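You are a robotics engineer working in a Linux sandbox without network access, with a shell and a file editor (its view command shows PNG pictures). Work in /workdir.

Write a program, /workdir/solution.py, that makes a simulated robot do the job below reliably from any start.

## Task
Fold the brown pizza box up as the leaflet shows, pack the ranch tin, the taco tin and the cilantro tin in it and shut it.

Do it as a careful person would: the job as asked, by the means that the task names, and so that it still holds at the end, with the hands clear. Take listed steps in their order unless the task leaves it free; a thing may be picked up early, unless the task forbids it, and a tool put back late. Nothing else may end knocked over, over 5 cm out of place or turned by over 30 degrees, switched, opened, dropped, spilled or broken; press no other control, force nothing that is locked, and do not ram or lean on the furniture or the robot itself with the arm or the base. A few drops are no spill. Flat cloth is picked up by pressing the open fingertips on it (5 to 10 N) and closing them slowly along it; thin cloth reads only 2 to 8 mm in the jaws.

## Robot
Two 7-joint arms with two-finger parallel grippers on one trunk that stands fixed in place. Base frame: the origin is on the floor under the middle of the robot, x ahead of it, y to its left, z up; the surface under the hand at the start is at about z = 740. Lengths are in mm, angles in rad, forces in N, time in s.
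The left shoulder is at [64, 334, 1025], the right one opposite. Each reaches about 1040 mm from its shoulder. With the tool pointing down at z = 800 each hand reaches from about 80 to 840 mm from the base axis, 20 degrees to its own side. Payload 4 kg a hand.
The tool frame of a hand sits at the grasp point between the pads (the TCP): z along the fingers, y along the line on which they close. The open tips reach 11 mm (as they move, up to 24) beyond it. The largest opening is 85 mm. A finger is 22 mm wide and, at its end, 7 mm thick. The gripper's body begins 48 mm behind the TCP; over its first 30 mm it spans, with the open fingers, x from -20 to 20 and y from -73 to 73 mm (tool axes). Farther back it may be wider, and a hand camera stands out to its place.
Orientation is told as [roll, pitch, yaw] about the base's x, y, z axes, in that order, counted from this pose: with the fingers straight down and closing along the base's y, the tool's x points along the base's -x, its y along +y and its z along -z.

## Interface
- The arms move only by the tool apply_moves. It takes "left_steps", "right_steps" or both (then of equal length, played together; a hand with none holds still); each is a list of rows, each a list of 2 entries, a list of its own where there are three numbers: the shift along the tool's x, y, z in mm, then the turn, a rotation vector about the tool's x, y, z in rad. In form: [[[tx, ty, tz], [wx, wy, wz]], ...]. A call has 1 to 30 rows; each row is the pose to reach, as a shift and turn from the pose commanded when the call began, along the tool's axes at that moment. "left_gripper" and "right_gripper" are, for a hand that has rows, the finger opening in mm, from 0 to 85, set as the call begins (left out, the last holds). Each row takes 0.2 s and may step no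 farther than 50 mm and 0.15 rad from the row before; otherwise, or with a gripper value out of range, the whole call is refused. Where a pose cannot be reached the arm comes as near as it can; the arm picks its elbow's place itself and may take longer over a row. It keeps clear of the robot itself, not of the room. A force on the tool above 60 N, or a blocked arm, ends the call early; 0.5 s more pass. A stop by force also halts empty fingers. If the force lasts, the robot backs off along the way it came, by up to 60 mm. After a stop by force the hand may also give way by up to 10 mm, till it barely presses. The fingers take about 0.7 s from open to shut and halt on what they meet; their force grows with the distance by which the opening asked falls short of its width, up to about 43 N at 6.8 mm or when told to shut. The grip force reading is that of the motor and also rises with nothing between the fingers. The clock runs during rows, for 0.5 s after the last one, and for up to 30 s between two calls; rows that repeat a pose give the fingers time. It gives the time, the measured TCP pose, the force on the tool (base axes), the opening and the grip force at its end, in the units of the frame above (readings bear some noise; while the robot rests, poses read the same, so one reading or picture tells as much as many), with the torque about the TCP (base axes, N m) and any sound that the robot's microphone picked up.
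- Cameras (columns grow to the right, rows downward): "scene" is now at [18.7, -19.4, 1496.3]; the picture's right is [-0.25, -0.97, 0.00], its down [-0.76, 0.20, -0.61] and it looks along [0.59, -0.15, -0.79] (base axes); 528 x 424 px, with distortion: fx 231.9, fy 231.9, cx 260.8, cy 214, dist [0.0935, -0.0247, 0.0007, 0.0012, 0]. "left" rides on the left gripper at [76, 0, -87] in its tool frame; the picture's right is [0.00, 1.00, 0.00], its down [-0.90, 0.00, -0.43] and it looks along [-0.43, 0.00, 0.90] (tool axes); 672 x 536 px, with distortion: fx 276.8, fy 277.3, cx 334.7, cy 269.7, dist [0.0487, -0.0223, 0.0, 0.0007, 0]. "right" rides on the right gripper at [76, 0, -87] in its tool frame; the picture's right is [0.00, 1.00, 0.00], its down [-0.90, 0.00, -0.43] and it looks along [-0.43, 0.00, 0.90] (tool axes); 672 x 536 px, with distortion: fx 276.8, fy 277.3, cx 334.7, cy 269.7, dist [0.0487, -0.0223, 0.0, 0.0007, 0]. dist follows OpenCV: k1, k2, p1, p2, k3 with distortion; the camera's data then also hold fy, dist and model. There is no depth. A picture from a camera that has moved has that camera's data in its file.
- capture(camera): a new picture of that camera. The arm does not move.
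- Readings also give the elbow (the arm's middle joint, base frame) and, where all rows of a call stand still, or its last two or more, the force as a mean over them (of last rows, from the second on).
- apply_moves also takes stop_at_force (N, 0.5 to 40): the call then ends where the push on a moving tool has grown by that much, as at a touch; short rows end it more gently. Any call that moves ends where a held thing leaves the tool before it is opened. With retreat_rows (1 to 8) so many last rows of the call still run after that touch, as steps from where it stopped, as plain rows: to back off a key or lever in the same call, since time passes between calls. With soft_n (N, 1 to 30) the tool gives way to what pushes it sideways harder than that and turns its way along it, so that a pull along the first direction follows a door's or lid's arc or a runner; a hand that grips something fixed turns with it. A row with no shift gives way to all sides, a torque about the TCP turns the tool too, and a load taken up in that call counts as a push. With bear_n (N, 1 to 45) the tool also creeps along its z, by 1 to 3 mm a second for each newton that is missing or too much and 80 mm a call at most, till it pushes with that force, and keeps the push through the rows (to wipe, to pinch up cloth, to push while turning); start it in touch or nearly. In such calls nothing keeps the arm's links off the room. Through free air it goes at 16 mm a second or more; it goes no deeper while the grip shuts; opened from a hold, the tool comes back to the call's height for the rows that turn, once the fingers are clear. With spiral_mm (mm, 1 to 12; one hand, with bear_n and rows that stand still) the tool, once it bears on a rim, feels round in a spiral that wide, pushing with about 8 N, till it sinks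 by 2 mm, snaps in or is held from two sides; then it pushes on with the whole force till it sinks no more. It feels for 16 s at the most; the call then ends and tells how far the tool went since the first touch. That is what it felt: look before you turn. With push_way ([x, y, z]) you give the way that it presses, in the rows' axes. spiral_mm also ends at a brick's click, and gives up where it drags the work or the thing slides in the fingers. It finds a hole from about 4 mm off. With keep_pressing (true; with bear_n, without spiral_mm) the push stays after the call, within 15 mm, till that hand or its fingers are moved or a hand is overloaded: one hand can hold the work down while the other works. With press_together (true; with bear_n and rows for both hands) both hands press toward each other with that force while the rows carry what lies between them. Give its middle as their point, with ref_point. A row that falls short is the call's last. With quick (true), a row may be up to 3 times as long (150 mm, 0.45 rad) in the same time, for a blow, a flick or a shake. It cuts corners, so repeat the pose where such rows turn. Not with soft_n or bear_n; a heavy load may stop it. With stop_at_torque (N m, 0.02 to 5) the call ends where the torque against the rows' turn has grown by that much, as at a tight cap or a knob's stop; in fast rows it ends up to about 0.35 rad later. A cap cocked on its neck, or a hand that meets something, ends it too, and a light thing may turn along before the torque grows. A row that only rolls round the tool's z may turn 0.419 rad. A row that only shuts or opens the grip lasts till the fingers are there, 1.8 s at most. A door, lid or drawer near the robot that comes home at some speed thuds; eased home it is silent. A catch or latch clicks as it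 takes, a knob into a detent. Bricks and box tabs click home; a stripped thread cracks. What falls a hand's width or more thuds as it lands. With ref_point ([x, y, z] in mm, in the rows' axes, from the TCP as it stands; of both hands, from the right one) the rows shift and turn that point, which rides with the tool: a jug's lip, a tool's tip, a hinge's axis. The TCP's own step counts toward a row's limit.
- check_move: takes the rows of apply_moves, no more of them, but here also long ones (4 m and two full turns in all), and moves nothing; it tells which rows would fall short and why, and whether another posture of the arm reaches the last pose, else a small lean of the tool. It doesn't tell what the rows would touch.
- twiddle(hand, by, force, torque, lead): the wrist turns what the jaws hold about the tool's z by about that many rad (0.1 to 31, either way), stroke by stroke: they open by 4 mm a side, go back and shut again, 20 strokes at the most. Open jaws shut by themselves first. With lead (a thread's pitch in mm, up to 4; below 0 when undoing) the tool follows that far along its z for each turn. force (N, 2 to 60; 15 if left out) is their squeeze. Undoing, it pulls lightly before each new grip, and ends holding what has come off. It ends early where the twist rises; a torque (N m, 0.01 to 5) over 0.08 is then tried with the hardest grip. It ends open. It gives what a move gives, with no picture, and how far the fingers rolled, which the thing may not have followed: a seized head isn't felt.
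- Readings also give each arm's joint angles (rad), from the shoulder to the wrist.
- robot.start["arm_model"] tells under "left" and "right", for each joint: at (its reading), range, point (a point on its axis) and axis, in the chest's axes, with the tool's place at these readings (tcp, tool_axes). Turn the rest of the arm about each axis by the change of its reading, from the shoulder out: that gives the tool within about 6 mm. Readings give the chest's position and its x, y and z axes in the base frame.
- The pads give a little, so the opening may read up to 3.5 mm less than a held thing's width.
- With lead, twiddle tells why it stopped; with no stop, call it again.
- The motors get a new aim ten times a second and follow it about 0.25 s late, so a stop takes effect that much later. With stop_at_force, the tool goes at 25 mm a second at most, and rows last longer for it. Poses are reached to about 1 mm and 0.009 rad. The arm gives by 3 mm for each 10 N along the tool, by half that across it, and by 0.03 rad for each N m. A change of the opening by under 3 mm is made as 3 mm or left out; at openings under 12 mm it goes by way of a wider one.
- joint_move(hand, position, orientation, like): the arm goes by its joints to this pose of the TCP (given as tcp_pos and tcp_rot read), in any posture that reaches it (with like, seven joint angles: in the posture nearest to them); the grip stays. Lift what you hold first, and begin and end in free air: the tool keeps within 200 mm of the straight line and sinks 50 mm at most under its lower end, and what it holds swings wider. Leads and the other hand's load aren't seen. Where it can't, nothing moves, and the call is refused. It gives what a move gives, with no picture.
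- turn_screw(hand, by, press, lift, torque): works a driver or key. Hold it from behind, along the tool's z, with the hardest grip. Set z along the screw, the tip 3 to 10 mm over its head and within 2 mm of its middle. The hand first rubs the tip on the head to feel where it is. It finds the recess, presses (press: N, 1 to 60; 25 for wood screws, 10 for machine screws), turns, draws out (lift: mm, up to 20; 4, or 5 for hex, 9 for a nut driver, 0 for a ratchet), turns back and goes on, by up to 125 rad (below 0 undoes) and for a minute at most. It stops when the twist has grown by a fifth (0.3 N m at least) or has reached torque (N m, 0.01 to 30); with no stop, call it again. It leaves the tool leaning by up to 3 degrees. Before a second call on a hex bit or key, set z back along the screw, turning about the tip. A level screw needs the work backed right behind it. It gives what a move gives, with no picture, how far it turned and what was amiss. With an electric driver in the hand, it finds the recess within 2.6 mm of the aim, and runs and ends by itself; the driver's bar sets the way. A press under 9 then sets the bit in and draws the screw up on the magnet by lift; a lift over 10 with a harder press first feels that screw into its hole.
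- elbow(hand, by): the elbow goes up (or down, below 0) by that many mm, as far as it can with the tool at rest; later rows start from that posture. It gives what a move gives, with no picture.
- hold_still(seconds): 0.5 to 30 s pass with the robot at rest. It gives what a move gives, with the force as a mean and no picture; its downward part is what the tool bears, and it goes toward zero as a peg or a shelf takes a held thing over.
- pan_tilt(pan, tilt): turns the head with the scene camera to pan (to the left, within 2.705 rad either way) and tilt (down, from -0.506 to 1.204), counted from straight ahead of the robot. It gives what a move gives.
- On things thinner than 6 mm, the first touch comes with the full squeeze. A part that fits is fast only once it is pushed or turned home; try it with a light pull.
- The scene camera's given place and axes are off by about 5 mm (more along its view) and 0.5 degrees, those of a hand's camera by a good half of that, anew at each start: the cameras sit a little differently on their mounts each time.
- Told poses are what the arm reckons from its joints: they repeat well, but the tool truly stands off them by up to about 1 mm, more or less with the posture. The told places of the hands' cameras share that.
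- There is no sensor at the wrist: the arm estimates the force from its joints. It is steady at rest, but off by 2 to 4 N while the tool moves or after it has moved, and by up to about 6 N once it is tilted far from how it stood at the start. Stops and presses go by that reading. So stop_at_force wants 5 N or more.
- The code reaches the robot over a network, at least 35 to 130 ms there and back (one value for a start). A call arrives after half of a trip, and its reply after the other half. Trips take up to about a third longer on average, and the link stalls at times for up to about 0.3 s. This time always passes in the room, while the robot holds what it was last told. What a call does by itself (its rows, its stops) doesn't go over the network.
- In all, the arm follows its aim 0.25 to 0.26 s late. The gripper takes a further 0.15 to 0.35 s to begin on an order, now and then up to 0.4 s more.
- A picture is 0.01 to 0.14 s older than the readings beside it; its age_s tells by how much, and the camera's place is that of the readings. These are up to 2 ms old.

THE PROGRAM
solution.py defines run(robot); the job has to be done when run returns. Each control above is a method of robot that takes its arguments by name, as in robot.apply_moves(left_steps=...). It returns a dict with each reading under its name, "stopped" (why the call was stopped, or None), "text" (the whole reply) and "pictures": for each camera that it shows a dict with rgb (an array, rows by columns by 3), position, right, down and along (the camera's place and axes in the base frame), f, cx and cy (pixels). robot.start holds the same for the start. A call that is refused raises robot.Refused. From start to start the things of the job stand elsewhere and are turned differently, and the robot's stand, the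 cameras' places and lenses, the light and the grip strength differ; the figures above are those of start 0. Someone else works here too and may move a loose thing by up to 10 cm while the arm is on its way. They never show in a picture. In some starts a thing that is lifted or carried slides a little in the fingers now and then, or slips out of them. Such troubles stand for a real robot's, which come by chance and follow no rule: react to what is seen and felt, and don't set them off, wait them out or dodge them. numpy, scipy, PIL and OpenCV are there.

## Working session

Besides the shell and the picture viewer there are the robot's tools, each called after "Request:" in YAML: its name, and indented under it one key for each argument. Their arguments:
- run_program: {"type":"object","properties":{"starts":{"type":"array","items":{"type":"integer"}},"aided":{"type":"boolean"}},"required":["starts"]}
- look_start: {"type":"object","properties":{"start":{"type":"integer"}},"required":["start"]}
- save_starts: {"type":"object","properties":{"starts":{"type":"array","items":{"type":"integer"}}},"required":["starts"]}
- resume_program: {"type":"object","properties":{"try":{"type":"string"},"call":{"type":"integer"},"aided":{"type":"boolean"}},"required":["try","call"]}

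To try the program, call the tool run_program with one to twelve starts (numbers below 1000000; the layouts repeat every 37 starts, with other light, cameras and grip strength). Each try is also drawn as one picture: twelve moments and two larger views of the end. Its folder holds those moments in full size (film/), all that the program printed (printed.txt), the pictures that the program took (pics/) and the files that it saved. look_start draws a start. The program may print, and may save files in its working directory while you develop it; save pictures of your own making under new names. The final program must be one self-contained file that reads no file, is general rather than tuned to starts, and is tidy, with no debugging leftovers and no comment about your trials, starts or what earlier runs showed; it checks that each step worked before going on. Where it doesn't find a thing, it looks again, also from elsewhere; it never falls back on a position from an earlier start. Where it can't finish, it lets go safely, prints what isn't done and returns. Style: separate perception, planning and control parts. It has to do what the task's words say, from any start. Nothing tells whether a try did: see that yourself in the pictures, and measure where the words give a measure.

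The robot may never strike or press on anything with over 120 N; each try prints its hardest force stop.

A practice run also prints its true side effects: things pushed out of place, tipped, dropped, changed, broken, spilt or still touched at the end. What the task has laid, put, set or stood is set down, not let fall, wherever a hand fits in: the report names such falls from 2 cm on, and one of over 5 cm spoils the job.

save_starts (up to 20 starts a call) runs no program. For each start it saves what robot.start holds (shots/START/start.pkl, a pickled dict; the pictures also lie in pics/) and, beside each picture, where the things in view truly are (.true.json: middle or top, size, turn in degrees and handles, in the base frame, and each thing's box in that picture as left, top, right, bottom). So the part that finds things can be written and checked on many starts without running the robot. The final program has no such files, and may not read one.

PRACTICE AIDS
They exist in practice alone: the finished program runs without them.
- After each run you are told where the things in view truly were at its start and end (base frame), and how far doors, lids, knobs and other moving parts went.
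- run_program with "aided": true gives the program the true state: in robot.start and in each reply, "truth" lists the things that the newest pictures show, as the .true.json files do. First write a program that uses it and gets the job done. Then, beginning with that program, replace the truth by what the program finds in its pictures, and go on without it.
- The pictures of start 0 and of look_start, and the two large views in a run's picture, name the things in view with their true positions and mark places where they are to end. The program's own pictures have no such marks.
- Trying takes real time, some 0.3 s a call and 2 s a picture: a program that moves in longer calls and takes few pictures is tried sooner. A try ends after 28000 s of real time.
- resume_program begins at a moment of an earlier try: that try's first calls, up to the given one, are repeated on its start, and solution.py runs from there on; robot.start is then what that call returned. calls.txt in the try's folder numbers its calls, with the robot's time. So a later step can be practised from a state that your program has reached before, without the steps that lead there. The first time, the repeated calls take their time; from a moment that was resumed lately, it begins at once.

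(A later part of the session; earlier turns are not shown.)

```bash
cd /workdir; cat src/60_job.py
```

```text
# ======================================================================================
# The job
# ======================================================================================

def both(name, angle):
    return {paired(name, 1): angle, paired(name, -1): angle}


class Job:
    TRIES = 3

    def __init__(self, robot):
        self.rig = Rig(robot)
        self.left, self.right = self.rig.left, self.rig.right
        self.frame = None
        self.angles = {}
        self.tins = {}
        self.first_seen = {}
        self.packed = {}
        self.wall_y = None
        self.edge = self.tray_frame = self.lid_frame = None

    def steps(self):
        return [
            ("finding the blank", self.survey),
            ("lining up the cameras", self.calibrate),
            ("laying the blank out", self.lay_out),
            ("folding the sides", self.fold_sides),
            ("folding the back ears", self.fold_back_ears),
            ("folding the front ears", self.fold_front_ears),
            ("rolling the front wall", self.roll_front),
            ("locking the front wall", self.lock_front),
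            ("raising the back wall", self.raise_back),
            ("folding the wings and the flap", self.fold_lid_edges),
            ("raising the lid", self.raise_lid),
            *[(f"packing the {name} tin", partial(self.pack, name)) for name in TIN_COLOURS],
            ("shutting the lid", self.shut),
        ]

    def run(self):
        steps = self.steps()
        for number, (what, step) in enumerate(steps):
            for _ in range(self.TRIES):
                try:
                    step()
                    break
                except Trouble as trouble:
                    print(f"Trouble with {what}: {trouble}.")
                    self.let_go()
            else:
                print("Not done: " + ", ".join(name for name, _ in steps[number:]) + ".")
                return
        print("The box is folded, packed and shut.")

    def let_go(self):
        for arm in (self.right, self.left):
            try:
                arm.aim = arm.unloaded()
                if arm is self.right and self.holds_tin():
                    arm.touch_down(TABLE, Way(arm.tip(TABLE) * (1, 1, 0), arm.aim.R, gap=TIN_WIDTH))
                    arm.grip(TIN_WIDTH + 9)
                elif 1.5 < arm.gap < 20:
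                    arm.grip(30)
                arm.rise(130)
                arm.aim = arm.pose
            except Trouble as trouble:
                print(f"The {arm.name} hand is not clear: {trouble}.")

    # ---- looking

    def look(self, arm, *measure, unsure=()):
        """Find the box again from where a hand is, and measure the named folds."""
        unsure = tuple(unsure) + measure

        def sure(name):
            return not any(hangs_from(name, root) for root in unsure)

        for _ in range(3):
            picture = arm.look()
            fit = fit_box([picture], self.angles, self.frame, sure)
            if fit.quality < 0.55 or fit.support < 12:
                guesses = search_box(picture, self.angles, self.frame, 130, 30, sure)
                fit = max([fit] + [fit_box([picture], self.angles, guess, sure) for guess in guesses],
                          key=lambda f: f.support)
            if fit.quality > 0.45 and fit.support > 12:
                self.frame = fit.frame
                self.measure(picture, *measure)
                return picture
            arm.move(Pose(arm.aim.p + 50 * UP, arm.aim.R))
        raise Trouble("the box is not to be seen")

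    def measure(self, picture, *names):
        for name in names:
            candidates = np.arange(-50 if "ear" in name else 0, 126, 2)
            angle, score = measure_fold(picture, self.frame, self.angles, name, candidates)
            if score > 0.8:
                self.angles[name] = angle

    def require(self, name, lowest, highest):
        if not lowest <= self.angles.get(name, 0) <= highest:
            raise Trouble(f"the {name} stands at {self.angles.get(name, 0):.0f} degrees")

    def note_tins(self, picture):
        for name in TIN_COLOURS:
            tin = find_tin(picture, name)
            if tin and tin.likeness > 0.45 and np.hypot(*tin.foot[:2]) < 1150:
                if name not in self.tins or tin.likeness > self.tins[name].likeness:
                    self.tins[name] = tin

    # ---- the blank

    def survey(self):
        shown = self.rig.robot.start["pictures"]
        pictures = [Picture(shown["left"]), Picture(shown["right"])]
        others = [(self.left, 450, 0), (self.right, 520, -290), (self.left, 600, 100), (self.left, 330, 0)]
        fits = []
        for looked in range(len(pictures) + len(others)):
            if looked >= len(pictures):
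                if max(fit.support for fit in fits) > 45 and len(self.tins) == len(TIN_COLOURS):
                    break
                arm, x, y = others.pop(0)
                arm.follow(TABLE, Way((x, y, 300), tool_axes(0)))
                pictures.append(arm.look())
            picture = pictures[looked]
            self.note_tins(picture)
            if not fits or max(fit.support for fit in fits) < 70:
                guesses = search_box(picture, {}, Frame(540, -40, 0), 260, 50)
                fits += [fit_box([picture], {}, guess) for guess in guesses]
        best = max(fits, key=lambda fit: fit.support)
        if best.support < 35 or best.quality < 0.45:
            raise Trouble("the blank is not to be seen")
        if len(self.tins) < len(TIN_COLOURS):
            raise Trouble("not all the tins are to be seen")
        self.frame = best.frame
        self.first_seen = {name: tin.foot for name, tin in self.tins.items()}
        self.wall_y = min(foot[1] for foot in self.first_seen.values()) - 66
        self.edge = find_table_edge(pictures + [Picture(shown["scene"], on_hand=False)], self.frame)

    def calibrate(self):
        """Find how each hand's camera sits, from views of the blank with the hand spun about."""
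        self.right.travel(TABLE, Way((420, -260, 280), tool_axes(0)))
        self.right.swing(TABLE, Way((400, -280, 250), tool_axes(270)))
        self.left.swing(self.frame, Way((0, 110, 170), tool_axes(90)))
        seen = []
        for arm, views, rest in (
            (self.left, ((0, 60, 90), (-70, 60, 180), (0, 100, 270)), leaning("left", 0, 260, 130)),
            (self.right, ((0, -90, 270), (-70, -30, 180), (0, 10, 90)), leaning("right", 0, -110, 130)),
        ):
            arm.mount, pictures = np.zeros(6), []
            for x, y, spin in views:
                arm.travel(self.frame, Way((x, y, 130), tool_axes(spin)), grip=0)
                pictures.append(self.look(arm))
            fit = fit_box(pictures, {}, self.frame, calibrate=True)
            if fit.quality < 0.55:
                raise Trouble("the views of the blank do not agree")
            self.frame, arm.mount = fit.frame, fit.mount
            arm.travel(self.frame, rest)
            seen += pictures
        self.tray_frame, self.lid_frame = plan_work_frames(
            self.frame, self.edge, find_clear_depth(seen, self.frame), [tin.foot for tin in self.tins.values()])

    def lay_out(self):
        """Slide the blank, under a fingertip at either end, to where it is to be folded."""
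        goal, ends = self.tray_frame, {self.left: 260, self.right: -112}

        def move_both(frames, heights, force=0):
            self.rig.play({arm: [arm.pose_for(frame, leaning(arm.name, 0, y, CARD + height, (0, 0, force)))
                                 for frame in frames for height in heights] for arm, y in ends.items()})

        for _ in range(7):
            for arm, y in ends.items():
                arm.travel(self.frame, leaning(arm.name, 0, y, 100))
            expected = self.frame
            self.look(self.right)
            if self.frame.apart(goal) < 14:
                return
            if self.frame.apart(expected) < 35:
                path, end = plan_drag(self.frame, goal)
                move_both([self.frame], (80, 45, 15, 4, 0))
                move_both([self.frame], (0, 0), 10)
                move_both(path, (0,), 10)
                move_both(path[-1:], (0, 15, 55, 95))
                self.frame = end
        raise Trouble("the blank does not follow the fingers")

    # ---- the tray

    def fold_sides(self):
        self.right.travel(self.frame, leaning("right", 0, -120, 130))
        self.look(self.right, "far side", "near side")
        holder = Holder(self.left, self.frame, 35, 45)
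        for sx in (1, -1):
            name = paired("side", sx)
            if self.angles.get(name, 0) < 84:
                self.fold_side(sx, holder)
                self.right.travel(self.frame, leaning("right", sx * 110, -110, 120), leaning("right", 0, -130, 130))
                self.angles.update({name: 90, paired("front ear", sx): -32, paired("back ear", sx): -32})
                self.look(self.right, name)
                self.require(name, 82, 104)
        holder.release()

    def fold_side(self, sx, holder):
        """The card springs back, so the side is pressed well past the upright."""
        arm, frame, crease = self.right, holder.frame, side_crease(sx)
        holder.brace(9 * crease.inward)
        arm.travel(frame, leaning("right", sx * 130, -110, 110))
        if self.angles.get(paired("side", sx), 0) < 20:
            crease = raise_edge(arm, frame, crease, holder)
        aim = 144
        arm.follow(frame, *crease.sweep_over(134), crease.sweep(140, 12), *[crease.sweep(aim, 18)] * 2)
        for _ in range(5):
            aim += np.clip(0.8 * (151 - crease.angle_at(arm.tip(frame, crease.corner))), -6, 4)
            arm.follow(frame, *[crease.sweep(aim, 18)] * 4)
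        arm.follow(frame, crease.sweep(141, 6), *crease.sweep_back(141))

    def fold_ear(self, arm, sx, sy):
        there, back = ear_paths(arm.name, sx, sy)
        arm.follow(self.frame, *there, step=20)
        arm.follow(self.frame, *back, step=25)
        self.angles[paired("front ear" if sy < 0 else "back ear", sx)] = 96

    def fold_back_ears(self):
        ears = list(both("back ear", 0))
        self.left.travel(self.frame, leaning("left", 0, 130, 110))
        self.look(self.left, *ears)
        holder = Holder(self.right, self.frame, -35, 18)
        for sx in (1, -1):
            if self.angles[paired("back ear", sx)] < 84:
                self.fold_ear(self.left, sx, 1)
        self.left.travel(self.frame, leaning("left", 0, 130, 110))
        holder.release()
        self.right.travel(self.frame, leaning("right", 0, -150, 120))
        self.look(self.left, "far side", "near side", *ears)
        for name in ears:
            self.require(name, 80, 112)

    def fold_front_ears(self):
        ears = list(both("front ear", 0))
        self.right.travel(self.frame, leaning("right", 0, -120, 120))
        self.look(self.right, "far side", "near side", *ears)
        self.right.travel(self.frame, leaning("right", 0, -150, 120))
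        holder = Holder(self.left, self.frame, 35, 25)
        for sx in (-1, 1):
            if self.angles[paired("front ear", sx)] < 84:
                self.right.travel(self.frame, leaning("right", sx * 110, -120, 100))
                self.fold_ear(self.right, sx, -1)
            self.right.follow(self.frame, leaning("right", sx * 110, -120, 100), *straighten_path(sx), step=25)
            self.right.travel(self.frame, leaning("right", sx * 110, -120, 100))
        holder.release()
        self.left.travel(self.frame, leaning("left", 0, 200, 130))
        self.right.travel(self.frame, leaning("right", 0, -70, 120))
        self.angles.update(both("side", 90))
        self.look(self.right, "far side", "near side", *ears)
        for name in ears:
            self.require(name, 84, 112)
        for name in both("side", 0):
            self.require(name, 84, 100)

    def roll_front(self):
        arm = self.right
        arm.travel(self.frame, Way((0, -200, 120), ACROSS_FRONT), grip=0)
        frame = self.frame
        holder = Holder(self.left, frame, 25, 45)
        holder.brace(8 * EY)
        raise_edge(arm, frame, FRONT_CREASE, holder)
        arm.follow(frame, *front_sweep_path())
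        holder.brace(3 * EY)
        for gap, ways in roll_stages():
            arm.follow(frame, *ways, grip=gap, step=15)
        for height, pull in ((6, 0), (6, 0), (6, 0), (9, 0), (12, 0), (9, 12), (9, -12), (6, 0), (6, 0)):
            arm.follow(frame, *[astride_front(-69, height, 20, (0, pull, 0))] * 7, grip=0)
            if arm.gap < 12:
                break
        if not 6 < arm.gap < 12:
            raise Trouble("the inner wall does not go home")
        self.angles.update({"front wall": 90, "wall top": 85, "inner wall": 95, **both("front ear", 90)})
        pinch = astride_front(-78.2, 9, 10)
        arm.follow(frame, *[pinch] * 3)
        holder.release()
        self.left.travel(self.frame, leaning("left", 0, 240, 130))
        arm.follow(self.lid_frame, pinch, step=15)
        self.frame = self.lid_frame
        arm.follow(self.frame, *[astride_front(-53, 10, 60)] * 5, astride_front(-53, 100, 60), grip=60)

    def lock_front(self):
        """Press the front wall's top till the inner wall's tabs click into their slots."""
        arm = self.right
        arm.travel(self.frame, leaning("right", 0, -30, 130), grip=0)
        self.look(arm)
        for x in (0, 50, -50):
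            if self.rig.clicks >= 2:
                return
            frame = Frame(*self.frame.world((x, 0, 0))[:2], self.frame.yaw)
            arm.follow(frame, on_rim(0, 0, 60), on_rim(0, 0, 30), on_rim(0, 0, 5),
                       *[on_rim(0, press) for press in (0, 8, 16, 24, 24, 8)], on_rim(0, 0, 10), on_rim(0, 0, 60))
        if self.rig.clicks < 2:
            raise Trouble("the tabs did not click")

    # ---- the lid

    def fold_lid_edges(self):
        arm, names = self.left, ("far wing", "near wing", "flap")
        view = leaning("left", 0, 240, 160)
        arm.travel(self.frame, view)
        self.look(arm, *names)
        arm.travel(self.frame, leaning("left", 0, 340, 120))
        self.right.travel(self.frame, leaning("right", 0, -60, 130), leaning("right", 0, 195, 130))
        holder = Holder(self.right, self.frame, 195, 35, above=100)
        for name, crease, end, dwell, enough in (("far wing", wing_crease(1), 168, 4, 90),
                                                 ("near wing", wing_crease(-1), 168, 4, 90),
                                                 ("flap", FLAP_CREASE, 115, 3, 50)):
            if self.angles.get(name, 0) < enough:
                holder.brace(7 * crease.inward)
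                arm.travel(self.frame, crease.way(vec(crease.edge()[0], 320, 110)))
                if self.angles.get(name, 0) < 20:
                    crease = raise_edge(arm, self.frame, crease, holder)
                arm.follow(self.frame, *crease.sweep_over(end), crease.sweep(end, 5))
                self.rig.wait(dwell)
                arm.follow(self.frame, *crease.sweep_back(end), crease.way(vec(crease.edge()[0], 320, 110)))
                self.angles[name] = 0.57 * end
        arm.travel(self.frame, leaning("left", 0, 340, 120))
        holder.release(110)
        self.right.travel(self.frame, leaning("right", 0, 150, 130), leaning("right", 0, -60, 130))
        arm.travel(self.frame, view)
        self.look(arm, *names)
        self.require("far wing", 88, 110)
        self.require("near wing", 88, 110)
        self.require("flap", 50, 76)

    def hold_rim(self):
        """Stand the right fingertips on the front wall, leaning out of the lid's way."""
        self.right.follow(self.frame, on_rim(15, 0, 60), on_rim(15, 0, 30), on_rim(15, 0, 5),
                          *[on_rim(15, press) for press in (0, 8, 16, 20)], on_rim(20), on_rim(25), grip=0)

    def leave_rim(self):
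        self.right.follow(self.frame, on_rim(15), on_rim(15, 8), on_rim(15, 0), on_rim(15, 0, 10), on_rim(15, 0, 80))

    def pinch_front(self):
        arm = self.right
        arm.travel(self.frame, leaning("right", 0, -30, 130), grip=0)
        self.look(arm, unsure=["back wall"])
        arm.travel(self.frame, astride_front(-65, 100, 36), grip=36)
        arm.follow(self.frame, astride_front(-65, 60, 36), astride_front(-65, 18, 36), step=25)
        arm.follow(self.frame, *[pinching_front()] * 6, grip=0)
        if not 6 < arm.gap < 12:
            raise Trouble("the fingers missed the front wall")

    def unpinch_front(self):
        self.right.follow(self.frame, *[astride_front(-65, 12, 36)] * 5, astride_front(-65, 100, 36), grip=36)

    def swing_lid_up(self, length):
        """Tip the box so that the left fingers get under the lid, and sweep the lid upright."""
        arm, frame = self.left, self.frame
        arm.travel(frame, behind_lid(170), behind_lid(25), grip=0)
        self.right.follow(frame, *[pinching_front(tilt, 4) for tilt in (0, 3, 6, 9, 11)])
        arm.follow(frame, under_lid(19, length, -6), step=20)
        self.right.follow(frame, *[pinching_front(tilt, 8) for tilt in (8, 5, 2, 0)])
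        arm.follow(frame, *[under_lid(a, length) for a in (*range(22, 60, 5), *range(65, 101, 10), *[108] * 6)], step=20)
        arm.follow(frame, *[under_lid(a, length, 0) for a in (95, 80, 65, 50, 40)], under_lid(36, length, -25), step=30)
        self.angles.update({"back wall": 37, "lid": 7})

    def raise_back(self):
        self.pinch_front()
        self.swing_lid_up(LID_LENGTH + FLAP_LENGTH)
        self.left.follow(self.frame, *lay_back_path(), step=30)
        self.rig.wait(3)
        self.left.travel(self.frame, leaning("left", 0, 260, 160))
        self.angles.update({"back wall": 8, "lid": 0})
        self.unpinch_front()

    def raise_lid(self):
        self.pinch_front()
        self.swing_lid_up(LID_LENGTH + 1)
        self.left.travel(self.frame, behind_lid(200))
        self.unpinch_front()

    # ---- the tins

    def pack(self, name):
        self.packed.pop(name, None)
        tilt = self.pick_tin(name)
        by_distance = sorted(self.tins, key=lambda other: self.first_seen[other][0])
        self.place_tin(name, tilt, plan_tin_place(TIN_PLACES[by_distance.index(name)], self.packed.values()))
        self.note_packed(self.look(self.right, unsure=["back wall"]), name)

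    def note_packed(self, picture, name):
        tin = find_tin(picture, name, CARD)
        if tin is None or tin.likeness < 0.6:
            raise Trouble(f"the {name} tin does not show in the box")
        self.tins[name], place = tin, self.frame.local(tin.foot)[:2]
        if not lies_packed(place):
            raise Trouble(f"the {name} tin lies in the lid's way")
        self.packed[name] = place

    def go_over(self, way, grip=None):
        """Take the right hand to a way from above, passing over the box and the tins."""
        arm = self.right
        arm.rise(100)
        arm.travel(TABLE, way._replace(tip=vec(*way.tip[:2], max(100, way.tip[2]))), way, grip=grip)

    def seek_tin(self, name):
        """Look for a tin where it was last seen, then about the board and the box."""
        last = self.tins[name].foot
        places = [last, (last + self.frame.origin) / 2, self.frame.origin, self.first_seen[name],
                  self.frame.world((-120, -150, 0)), self.frame.world((120, -150, 0))]
        for x, y, _ in places:
            self.go_over(Way(vec(min(x, 720), max(y, self.wall_y + 130), 150), tin_tool(-30, 10)), TIN_OPENING)
            picture = self.right.look()
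            tin = find_tin(picture, name)
            if tin and tin.likeness > 0.5:
                return tin
        raise Trouble(f"the {name} tin is not to be seen")

    def pick_tin(self, name):
        """Come down on a tin until it is seen where the hand aims, and take it; give the grip's tilt."""
        arm, tin = self.right, self.seek_tin(name)
        for _ in range(5):
            self.tins[name], foot = tin, TABLE.local(tin.foot)
            others = [TABLE.local(other.foot) for key, other in self.tins.items() if key != name]
            heading, tilt = plan_tin_grip(foot, tin_obstacles(foot, others, self.wall_y, self.frame), arm.chain.shoulder)
            R = tin_tool(heading, tilt)
            arm.travel(TABLE, about_tin(foot + 60 * UP, R, tilt), grip=TIN_OPENING)
            picture = arm.look()
            for other in self.tins.keys() - self.packed.keys() - {name}:
                seen = find_tin(picture, other)
                self.tins[other] = seen if seen and seen.likeness > 0.75 else self.tins[other]
            tin = find_tin_nearby(picture, name) or self.seek_tin(name)
            moved = [np.linalg.norm(TABLE.local(self.tins[key].foot) - before)
                     for key, before in zip([key for key in self.tins if key != name], others)]
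            if np.linalg.norm(TABLE.local(tin.foot) - foot) < 10 and max(moved) < 10:
                break
        self.tins[name], foot = tin, TABLE.local(tin.foot)
        arm.follow(TABLE, about_tin(foot + 22 * UP, R, tilt), step=20)
        arm.touch_down(TABLE, about_tin(foot, R, tilt), force=10)
        if arm.tip(TABLE)[2] > about_tin(foot, R, tilt).tip[2] + 10:
            raise Trouble(f"the fingers did not get down beside the {name} tin")
        arm.grip(TIN_WIDTH - 8, 5)
        self.carry(name, TABLE, about_tin(foot + 8 * UP, R, tilt), about_tin(foot + self.clearance(foot) * UP, R, tilt))
        return tilt

    def clearance(self, foot):
        """How high a tin is to be lifted from here: over the other tins, and over the rim if it is near."""
        near_box = np.abs(self.frame.local(TABLE.world(foot))[:2]).max() < 150
        return RIM_Z + 15 - foot[2] if near_box else TIN_HEIGHT + 12

    def holds_tin(self):
        return abs(self.right.gap - TIN_WIDTH) < 4.5 and self.right.read("grasp_force") > 10

    def carry(self, name, frame, *ways):
        arrived = self.holds_tin() and self.right.follow(frame, *ways, step=30, may_stop=True)
        if not (arrived and self.holds_tin()):
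            self.tins[name] = Tin(TABLE.world(self.right.tip(TABLE) * (1, 1, 0)), 0.0)
            raise Trouble(f"the {name} tin is not safe in the fingers")

    def place_tin(self, name, tilt, place):
        arm = self.right
        lean = max(min(tilt, 15), tilt - 12)
        R, sag = tin_tool(0, lean), TIN_RADIUS * np.sin((tilt - lean) * DEG)

        def holding(x, y, height):
            return about_tin(vec(x, y, height + sag), R, tilt)

        if arm.tip(self.frame)[2] < RIM_Z + 12:
            self.carry(name, self.frame, holding(place[0], -165, 42))
        self.look(arm, unsure=["back wall"])
        self.carry(name, self.frame, holding(place[0], -135, RIM_Z + 15), holding(*place, RIM_Z + 15),
                   holding(*place, 28))
        arm.look()
        arm.touch_down(self.frame, holding(*place, -4))
        if arm.tip(self.frame)[2] > holding(*place, CARD + 15).tip[2]:
            arm.touch_down(self.frame, holding(*place, -4), force=10)
        self.tins[name] = Tin(self.frame.world((*place, CARD)), 0.0)
        arm.grip(TIN_WIDTH + 9)
        arm.rise(120)

    # ---- shutting

    def shut(self):
        arm = self.left
        self.right.travel(self.frame, Way((0, -120, 130), self.right.aim.R), leaning("right", 0, -120, 130),
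                          leaning("right", 0, -30, 130), grip=0)
        picture = self.look(self.right, unsure=["back wall"])
        for name in TIN_COLOURS:
            self.note_packed(picture, name)
        frame = self.frame
        self.hold_rim()
        arm.follow(frame, under_lid(36, LID_LENGTH, -25), under_lid(38, LID_LENGTH, -4))
        arm.follow(frame, *[under_lid(a, LID_LENGTH) for a in range(44, 81, 9)],
                   *[on_lid(a) for a in (*range(80, 151, 10), 154)], step=20)
        for lean, angle in ((18, 153), (11, 151), (4, 149), (-3, 148)):
            self.rig.play({arm: [arm.pose_for(frame, on_lid(angle))] * 2,
                           self.right: [self.right.pose_for(frame, on_rim(a)) for a in (lean + 3.5, lean)]})
        for angle in (153, 157, 161, 165, 169, 172):
            arm.follow(frame, on_lid(angle), step=15)
        self.right.follow(frame, on_rim(6), on_rim(15))
        for angle in (176, 179, 181):
            arm.follow(frame, on_lid(angle), step=15)
        arm.rise(150)
        self.leave_rim()
        arm.travel(frame, leaning("left", 0, 250, 200))
        self.right.travel(self.frame, leaning("right", 0, -30, 130))
        self.angles.update({"back wall": 89, "lid": 91, "flap": 88, **both("wing", 90)})
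        self.look(self.right, unsure=["back wall"])
        self.right.travel(self.frame, leaning("right", 0, -100, 110))
        self.look(self.right, unsure=["back wall"])
        self.right.travel(self.frame, leaning("right", 0, -130, 200))


def run(robot):
    Job(robot).run()
```

```bash
cd /workdir; cat dev/tail.py dev/x_true.py dev/load.py dev/p6.py; cat L S S2
```

```text
# ================= DEV TAIL =================
import sys, pickle, base64, builtins, json, traceback
np.set_printoptions(suppress=True,precision=1,linewidth=250)
_LOG=open('log.txt','w')
def print(*a,**k): builtins.print(*a,file=_LOG,flush=True)
KEYS=['left side','right side','left front ear','right front ear','left back ear','right back ear','front wall','wall top','inner wall','back wall','lid','left lid wing','right lid wing','lid flap']
SH=['Ns','Fs','Nfe','Ffe','Nbe','Fbe','fw','top','in','bw','lid','Nw','Fw','flap']
PIV={'left side':(-91.4,0),'right side':(91.4,0),'front wall':(0,-86.6),'back wall':(0,86.6)}
G={'n':0,'ang':{},'job':None,'tf':None,'T':{}}
def tru(r):
    t=r.get('truth') or []
    if isinstance(t,dict): t=t['things']
    return {x['name'].replace('brown pizza box','').strip():x for x in t}
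def true_frame(t):
    if '' not in t: return None
    b=t['']; a=[(0,0)]; w=[b['centre'][:2]]
    for k,v in PIV.items():
        if k in t: a.append(v); w.append(t[k]['pivot'][:2])
    a=np.array(a,float); w=np.array(w,float); a0=a-a.mean(0); w0=w-w.mean(0)
    y=np.arctan2((a0[:,0]*w0[:,1]-a0[:,1]*w0[:,0]).sum(),(a0*w0).sum())/DEG if len(a)>3 else b['yaw']
    o=w.mean(0)-turn(UP,y)[:2,:2]@a.mean(0)
    return Frame(o[0]+OFF[0],o[1]+OFF[1],y)
OFF=(0.5,0.5)
def fr(F): return f'({F.x:.1f},{F.y:.1f},{F.yaw:.1f})'
def dfr(F,T): return f'({F.x-T.x:.1f},{F.y-T.y:.1f},{F.yaw-T.yaw:.1f})' if T else '-'
_call=Rig.call
def call(self,control,**a):
    r=_call(self,control,**a); G['n']+=1
    f=sys._getframe(1); names=[]
    while f:
        if f.f_code.co_name not in ('play','move','follow','call','run','<module>','look2','step2'): names.append(f.f_code.co_name)
        if f.f_code.co_name=='step2': break
        f=f.f_back
    t=tru(r); G['T'].update(t); G['last']=t; tf=true_frame(t); G['tf']=tf or G['tf']; F=G['job'].frame or TABLE
    s=f"{G['n']:3d} {r.get('time_s',0):5.1f} {'<'.join(names[:2])} {'' if control=='apply_moves' else control}"
    if control!='capture':
        for arm in (self.left,self.right):
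            if arm.name+'_steps' in a or a.get('hand')==arm.name or control=='hold_still':
                s+=f" {arm.name[0].upper()}{arm.tip(F)} F{arm.force(F).round(0).astype(int)} g{arm.gap:.0f}"
                if arm.name=='right' and G['job'].wall_y and arm.read('elbow')[1]-G['job'].wall_y<75: s+=f" ELB-{100-(arm.read('elbow')[1]-G['job'].wall_y):02.0f}"
                if control!='apply_moves' and control!='hold_still': s+=f" q{arm.read('joint angles')}"
    for k,sh in zip(KEYS,SH):
        if k in t and abs(t[k]['now']-G['ang'].get(k,0))>1.4: G['ang'][k]=t[k]['now']; s+=f" {sh}={t[k]['now']:.0f}"
    for k in ('ranch tin','taco tin','cilantro tin'):
        if k in t:
            c=np.array(t[k]['centre'],float); o=G.setdefault(k,c)
            if np.abs(c-o).max()>2.5: G[k]=c; s+=f" {k[:2]}{F.local(c).round().astype(int)}"+(f"tilt{t[k]['tilt']}" if t[k]['tilt'] else '')
    if tf and (G.get('shown') is None or tf.apart(G['shown'])>3): G['shown']=tf; s+=f" box{fr(tf)}"+(f" tilt{t['']['tilt']}" if t['']['tilt'] else '')
    s+=' '+' '.join(l for l in r['text'].split('\n') if any(w in l for w in ('heard','short','reach','meet')) and 'truth' not in l and control!='elbow')[:160]
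    if r.get('stopped'): s+=' STOP '+r['stopped'][:140]
    print(' '.join(s.split()).replace('[ ','['))
    return r
Rig.call=call
_fit=fit_box
def fit_box(pictures,angles,frame,wanted=lambda n:True,calibrate=False):
    f=_fit(pictures,angles,frame,wanted,calibrate)
    print(f"    fit {fr(f.frame)} err{dfr(f.frame,G['tf'])} q{f.quality:.2f} s{f.support:.0f}"+(f" mount {f.mount[:3]} {f.mount[3:]*1000}" if calibrate else ''))
    if not calibrate:
        with open('fits.jsonl','a') as o: o.write(json.dumps(dict(n=G['n'],angles=angles,sure=[n for n in PANELS if wanted(n)],frame=[frame.x,frame.y,frame.yaw],mount=list(pictures[0].mount),tf=G['tf'] and [G['tf'].x,G['tf'].y,G['tf'].yaw],true={k:G['T'][k]['now'] for k in KEYS if k in G['T']}))+'\n')
    return f
_mf=measure_fold
def measure_fold(picture,frame,angles,name,*a,**k):
    r=_mf(picture,frame,angles,name,*a,**k); key=name.replace('far','right').replace('near','left').replace('wing','lid wing').replace('flap','lid flap')
    print(f"    {name}={r[0]:.0f} ({r[1]:.1f}) true {G['T'].get(key,{}).get('now')}"); return r
_ft=find_tin
def find_tin(picture,name,height=BOARD_HEIGHT):
    t=_ft(picture,name,height); T=G['T'].get(name+' tin')
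    if G['n']: print(f"    tin {name} h{height}",t and f"{t.foot} like {t.likeness:.2f}",T and (T['centre'],T['tilt']))
    return t
_pw=plan_work_frames
def plan_work_frames(blank,edge,clear,tins):
    r=_pw(blank,edge,clear,tins); print(f"    plan blank{fr(blank)} edge {edge} clear +{clear-blank.x:.0f} ->",fr(r[0]),fr(r[1])); return r
_pg=plan_tin_grip
def plan_tin_grip(foot,obs,sh):
    r=_pg(foot,obs,sh); print('    grip',r,'crowding %.1f'%crowding(about_tin(foot,tin_tool(*r),r[1]),obs)); return r
FINE=()
_play=Rig.play
def play(self,paths,grips=None,may_stop=False,**o):
    f=sys._getframe(1); names=set()
    while f: names.add(f.f_code.co_name); f=f.f_back
    if not names&set(FINE) or 'travel' in names or '__init__' in names: return _play(self,paths,grips,may_stop,**o)
    n=max(map(len,paths.values()))
    for i in range(n):
        if not _play(self,{a:p[i:i+1] for a,p in paths.items()},grips if i==0 else None,may_stop,**o): return False
    return True
Rig.play=play
_steps=Job.steps
FIRST,LAST,STATE=0,99,None
def steps(self):
    out=[]
    for i,(what,fn) in enumerate(_steps(self)):
        def step2(i=i,what=what,fn=fn):
            print(f'== {i} {what} call {G["n"]}')
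            st={k:v for k,v in self.__dict__.items() if k not in ('rig','left','right')}
            enc=lambda v:('F',v.x,v.y,v.yaw) if isinstance(v,Frame) else v
            st={k:enc(v) for k,v in st.items()}; st['tins']={k:(v.foot.tolist(),v.likeness) for k,v in self.tins.items()}
            st['arms']={a.name:(a.aim.p.tolist(),a.aim.R.tolist(),a.mount.tolist()) for a in (self.left,self.right)}; st['clicks']=self.rig.clicks; st['n']=G['n']; st['model']=G['model']
            json.dump(st,open(f'state_{i}_{G["n"]}.json','w'),default=lambda v:v.tolist())
            fn()
        if FIRST<=i<=LAST: out.append((what,step2))
    return out
Job.steps=steps
def run(robot):
    if STATE:
        G['model']=STATE.pop('model'); robot.start.update(G['model'])
    else: G['model']={k:robot.start[k] for k in ('arm_model','chest position','chest axes')}
    job=G['job']=Job(robot); G['T']=tru(robot.start); G['tf']=true_frame(G['T'])
    if STATE:
        for n,(p,R,m) in STATE.pop('arms').items(): a=getattr(job,n); a.aim=Pose(np.array(p),np.array(R)); a.mount=np.array(m)
        job.rig.clicks=STATE.pop('clicks'); G['n']=STATE.pop('n')
        for k,v in STATE.items(): setattr(job,k,Frame(*v[1:]) if isinstance(v,list) and v and v[0]=='F' else v)
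        job.first_seen={k:np.array(v) for k,v in job.first_seen.items()}
        job.tins={k:Tin(np.array(v[0]),v[1]) for k,v in job.tins.items()}
    try: main(job)
    except Exception: print(traceback.format_exc())
    print('END',' '.join(f"{sh}={G['T'][k]['now']:.0f}" for k,sh in zip(KEYS,SH) if k in G['T']))
def main(job): job.run()
_mf2=measure_fold
def measure_fold(picture,frame,angles,name,*a,**k):
    r=_mf2(picture,frame,angles,name,*a,**k); key=name.replace('far','right').replace('near','left').replace('wing','lid wing').replace('flap','lid flap')
    return G['T'][key]['now'],9
import json,glob,cv2,numpy as np,time,pickle
def src(*pre):
    g={}
    exec(compile(''.join(open(f).read() for f in sorted(glob.glob('/workdir/src/*.py')) if not pre or f.split('/')[-1][0] in pre),'src','exec'),g); return g
def data(p):
    c=json.load(open(p+'.json')); c['rgb']=cv2.imread(p+'.png')[:,:,::-1]; return c
POSES=json.load(open('/workdir/dev/poses.json'))
np.set_printoptions(suppress=True,precision=2,linewidth=200)
def draw(pic,marks,frame,M=None):
    im=np.clip(np.array(pic.data['rgb'])*1.5,0,255).astype(np.uint8)[:,:,::-1].copy()
    a=frame.world(marks.centre-marks.span*.3); b=frame.world(marks.centre+marks.span*.3)
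    ua,va=pic.project(a); ub,vb=pic.project(b); st=M.strength()[0] if M else None
    for i in range(len(a)):
        if M and not M.seen[i]: continue
        if min(ua[i],ub[i])<-50: continue
        col=(0,int(255*min(1,st[i]*1.5)),int(255*(1-min(1,st[i]*1.5)))) if M else (255,0,0)
        cv2.line(im,(int(ua[i]*16),int(va[i]*16)),(int(ub[i]*16),int(vb[i]*16)),col,1,cv2.LINE_AA,4)
    return im
KEY=lambda n:n.replace('far','right').replace('near','left').replace('wing','lid wing').replace('flap','lid flap')
def looks(run):
    """(picture path, call number, fit record) for each capture of a run"""
    caps=[int(l.split()[0]) for l in open(run+'/calls.txt') if 'capture' in l]
    pics=[p[:-4] for p in sorted(glob.glob(run+'/pics/*.png')) if not p.split('/')[-1].startswith('000')]
    recs={}
    for l in open(run+'/fits.jsonl'):
        r=json.loads(l); recs.setdefault(r['n'],r)
    return [(p,n,recs[n]) for p,n in zip(pics[::-1],caps[::-1]) if n in recs][::-1]
def true_angles(g,r): return {n:r['true'][KEY(n)] for n in g['PANELS'] if KEY(n) in r['true']}
import sys; sys.path.insert(0,'dev')
from load import *
run=sys.argv[1]; L=looks(run); print([(i,n) for i,(p,n,r) in enumerate(L)])
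ims=[cv2.resize(np.clip(cv2.imread(L[int(i)][0]+'.png')[:400,60:612]*1.5,0,255).astype(np.uint8),None,fx=1,fy=1) for i in sys.argv[2:]]
cv2.imwrite('pics/sheet.png',np.vstack([np.hstack(ims[i:i+2]) for i in range(0,len(ims),2)]))
#!/bin/bash
d=$(ls -d /workdir/runs/* | tail -${1:-1} | head -1); echo $d; cat $d/log.txt 2>/dev/null || cat $d/*/log.txt
#!/bin/bash
# ./S run start fromstep [lines] : log from a step on
awk -v s="$3" '$1=="==" && $2>=s {p=1} p' /workdir/runs/$1_start$2/log.txt | grep -v "capture" | cut -c1-${W:-170} | head -${4:-60}
#!/bin/bash
# ./S2 run : short summary of each start of a run
for d in /workdir/runs/$1_start*; do echo "## ${d##*/} $(grep -c . $d/calls.txt) calls"; grep -h "Trouble\|Not done\|^END\|STOP\|Error\|meet\|short\|reach\|plan \|thud" $d/log.txt | grep -v "held thing left.*roll_front\|roll_front.*held thing left\|touch_down.*changed by" | cut -c1-${W:-190}; grep -o "ELB-[0-9]*" $d/log.txt | sort | tail -1; done
```

```bash
cd /workdir; cp dev/x_true.py dev/x.py; echo "Job.TRIES=2" >> dev/x.py; X=dev/x.py ./build dev 0 99; nproc; free -g | head -2
```

```text
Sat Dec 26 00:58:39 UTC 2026
2
               total        used        free      shared  buff/cache   available
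Mem:               3           0           3           0           0           3
```

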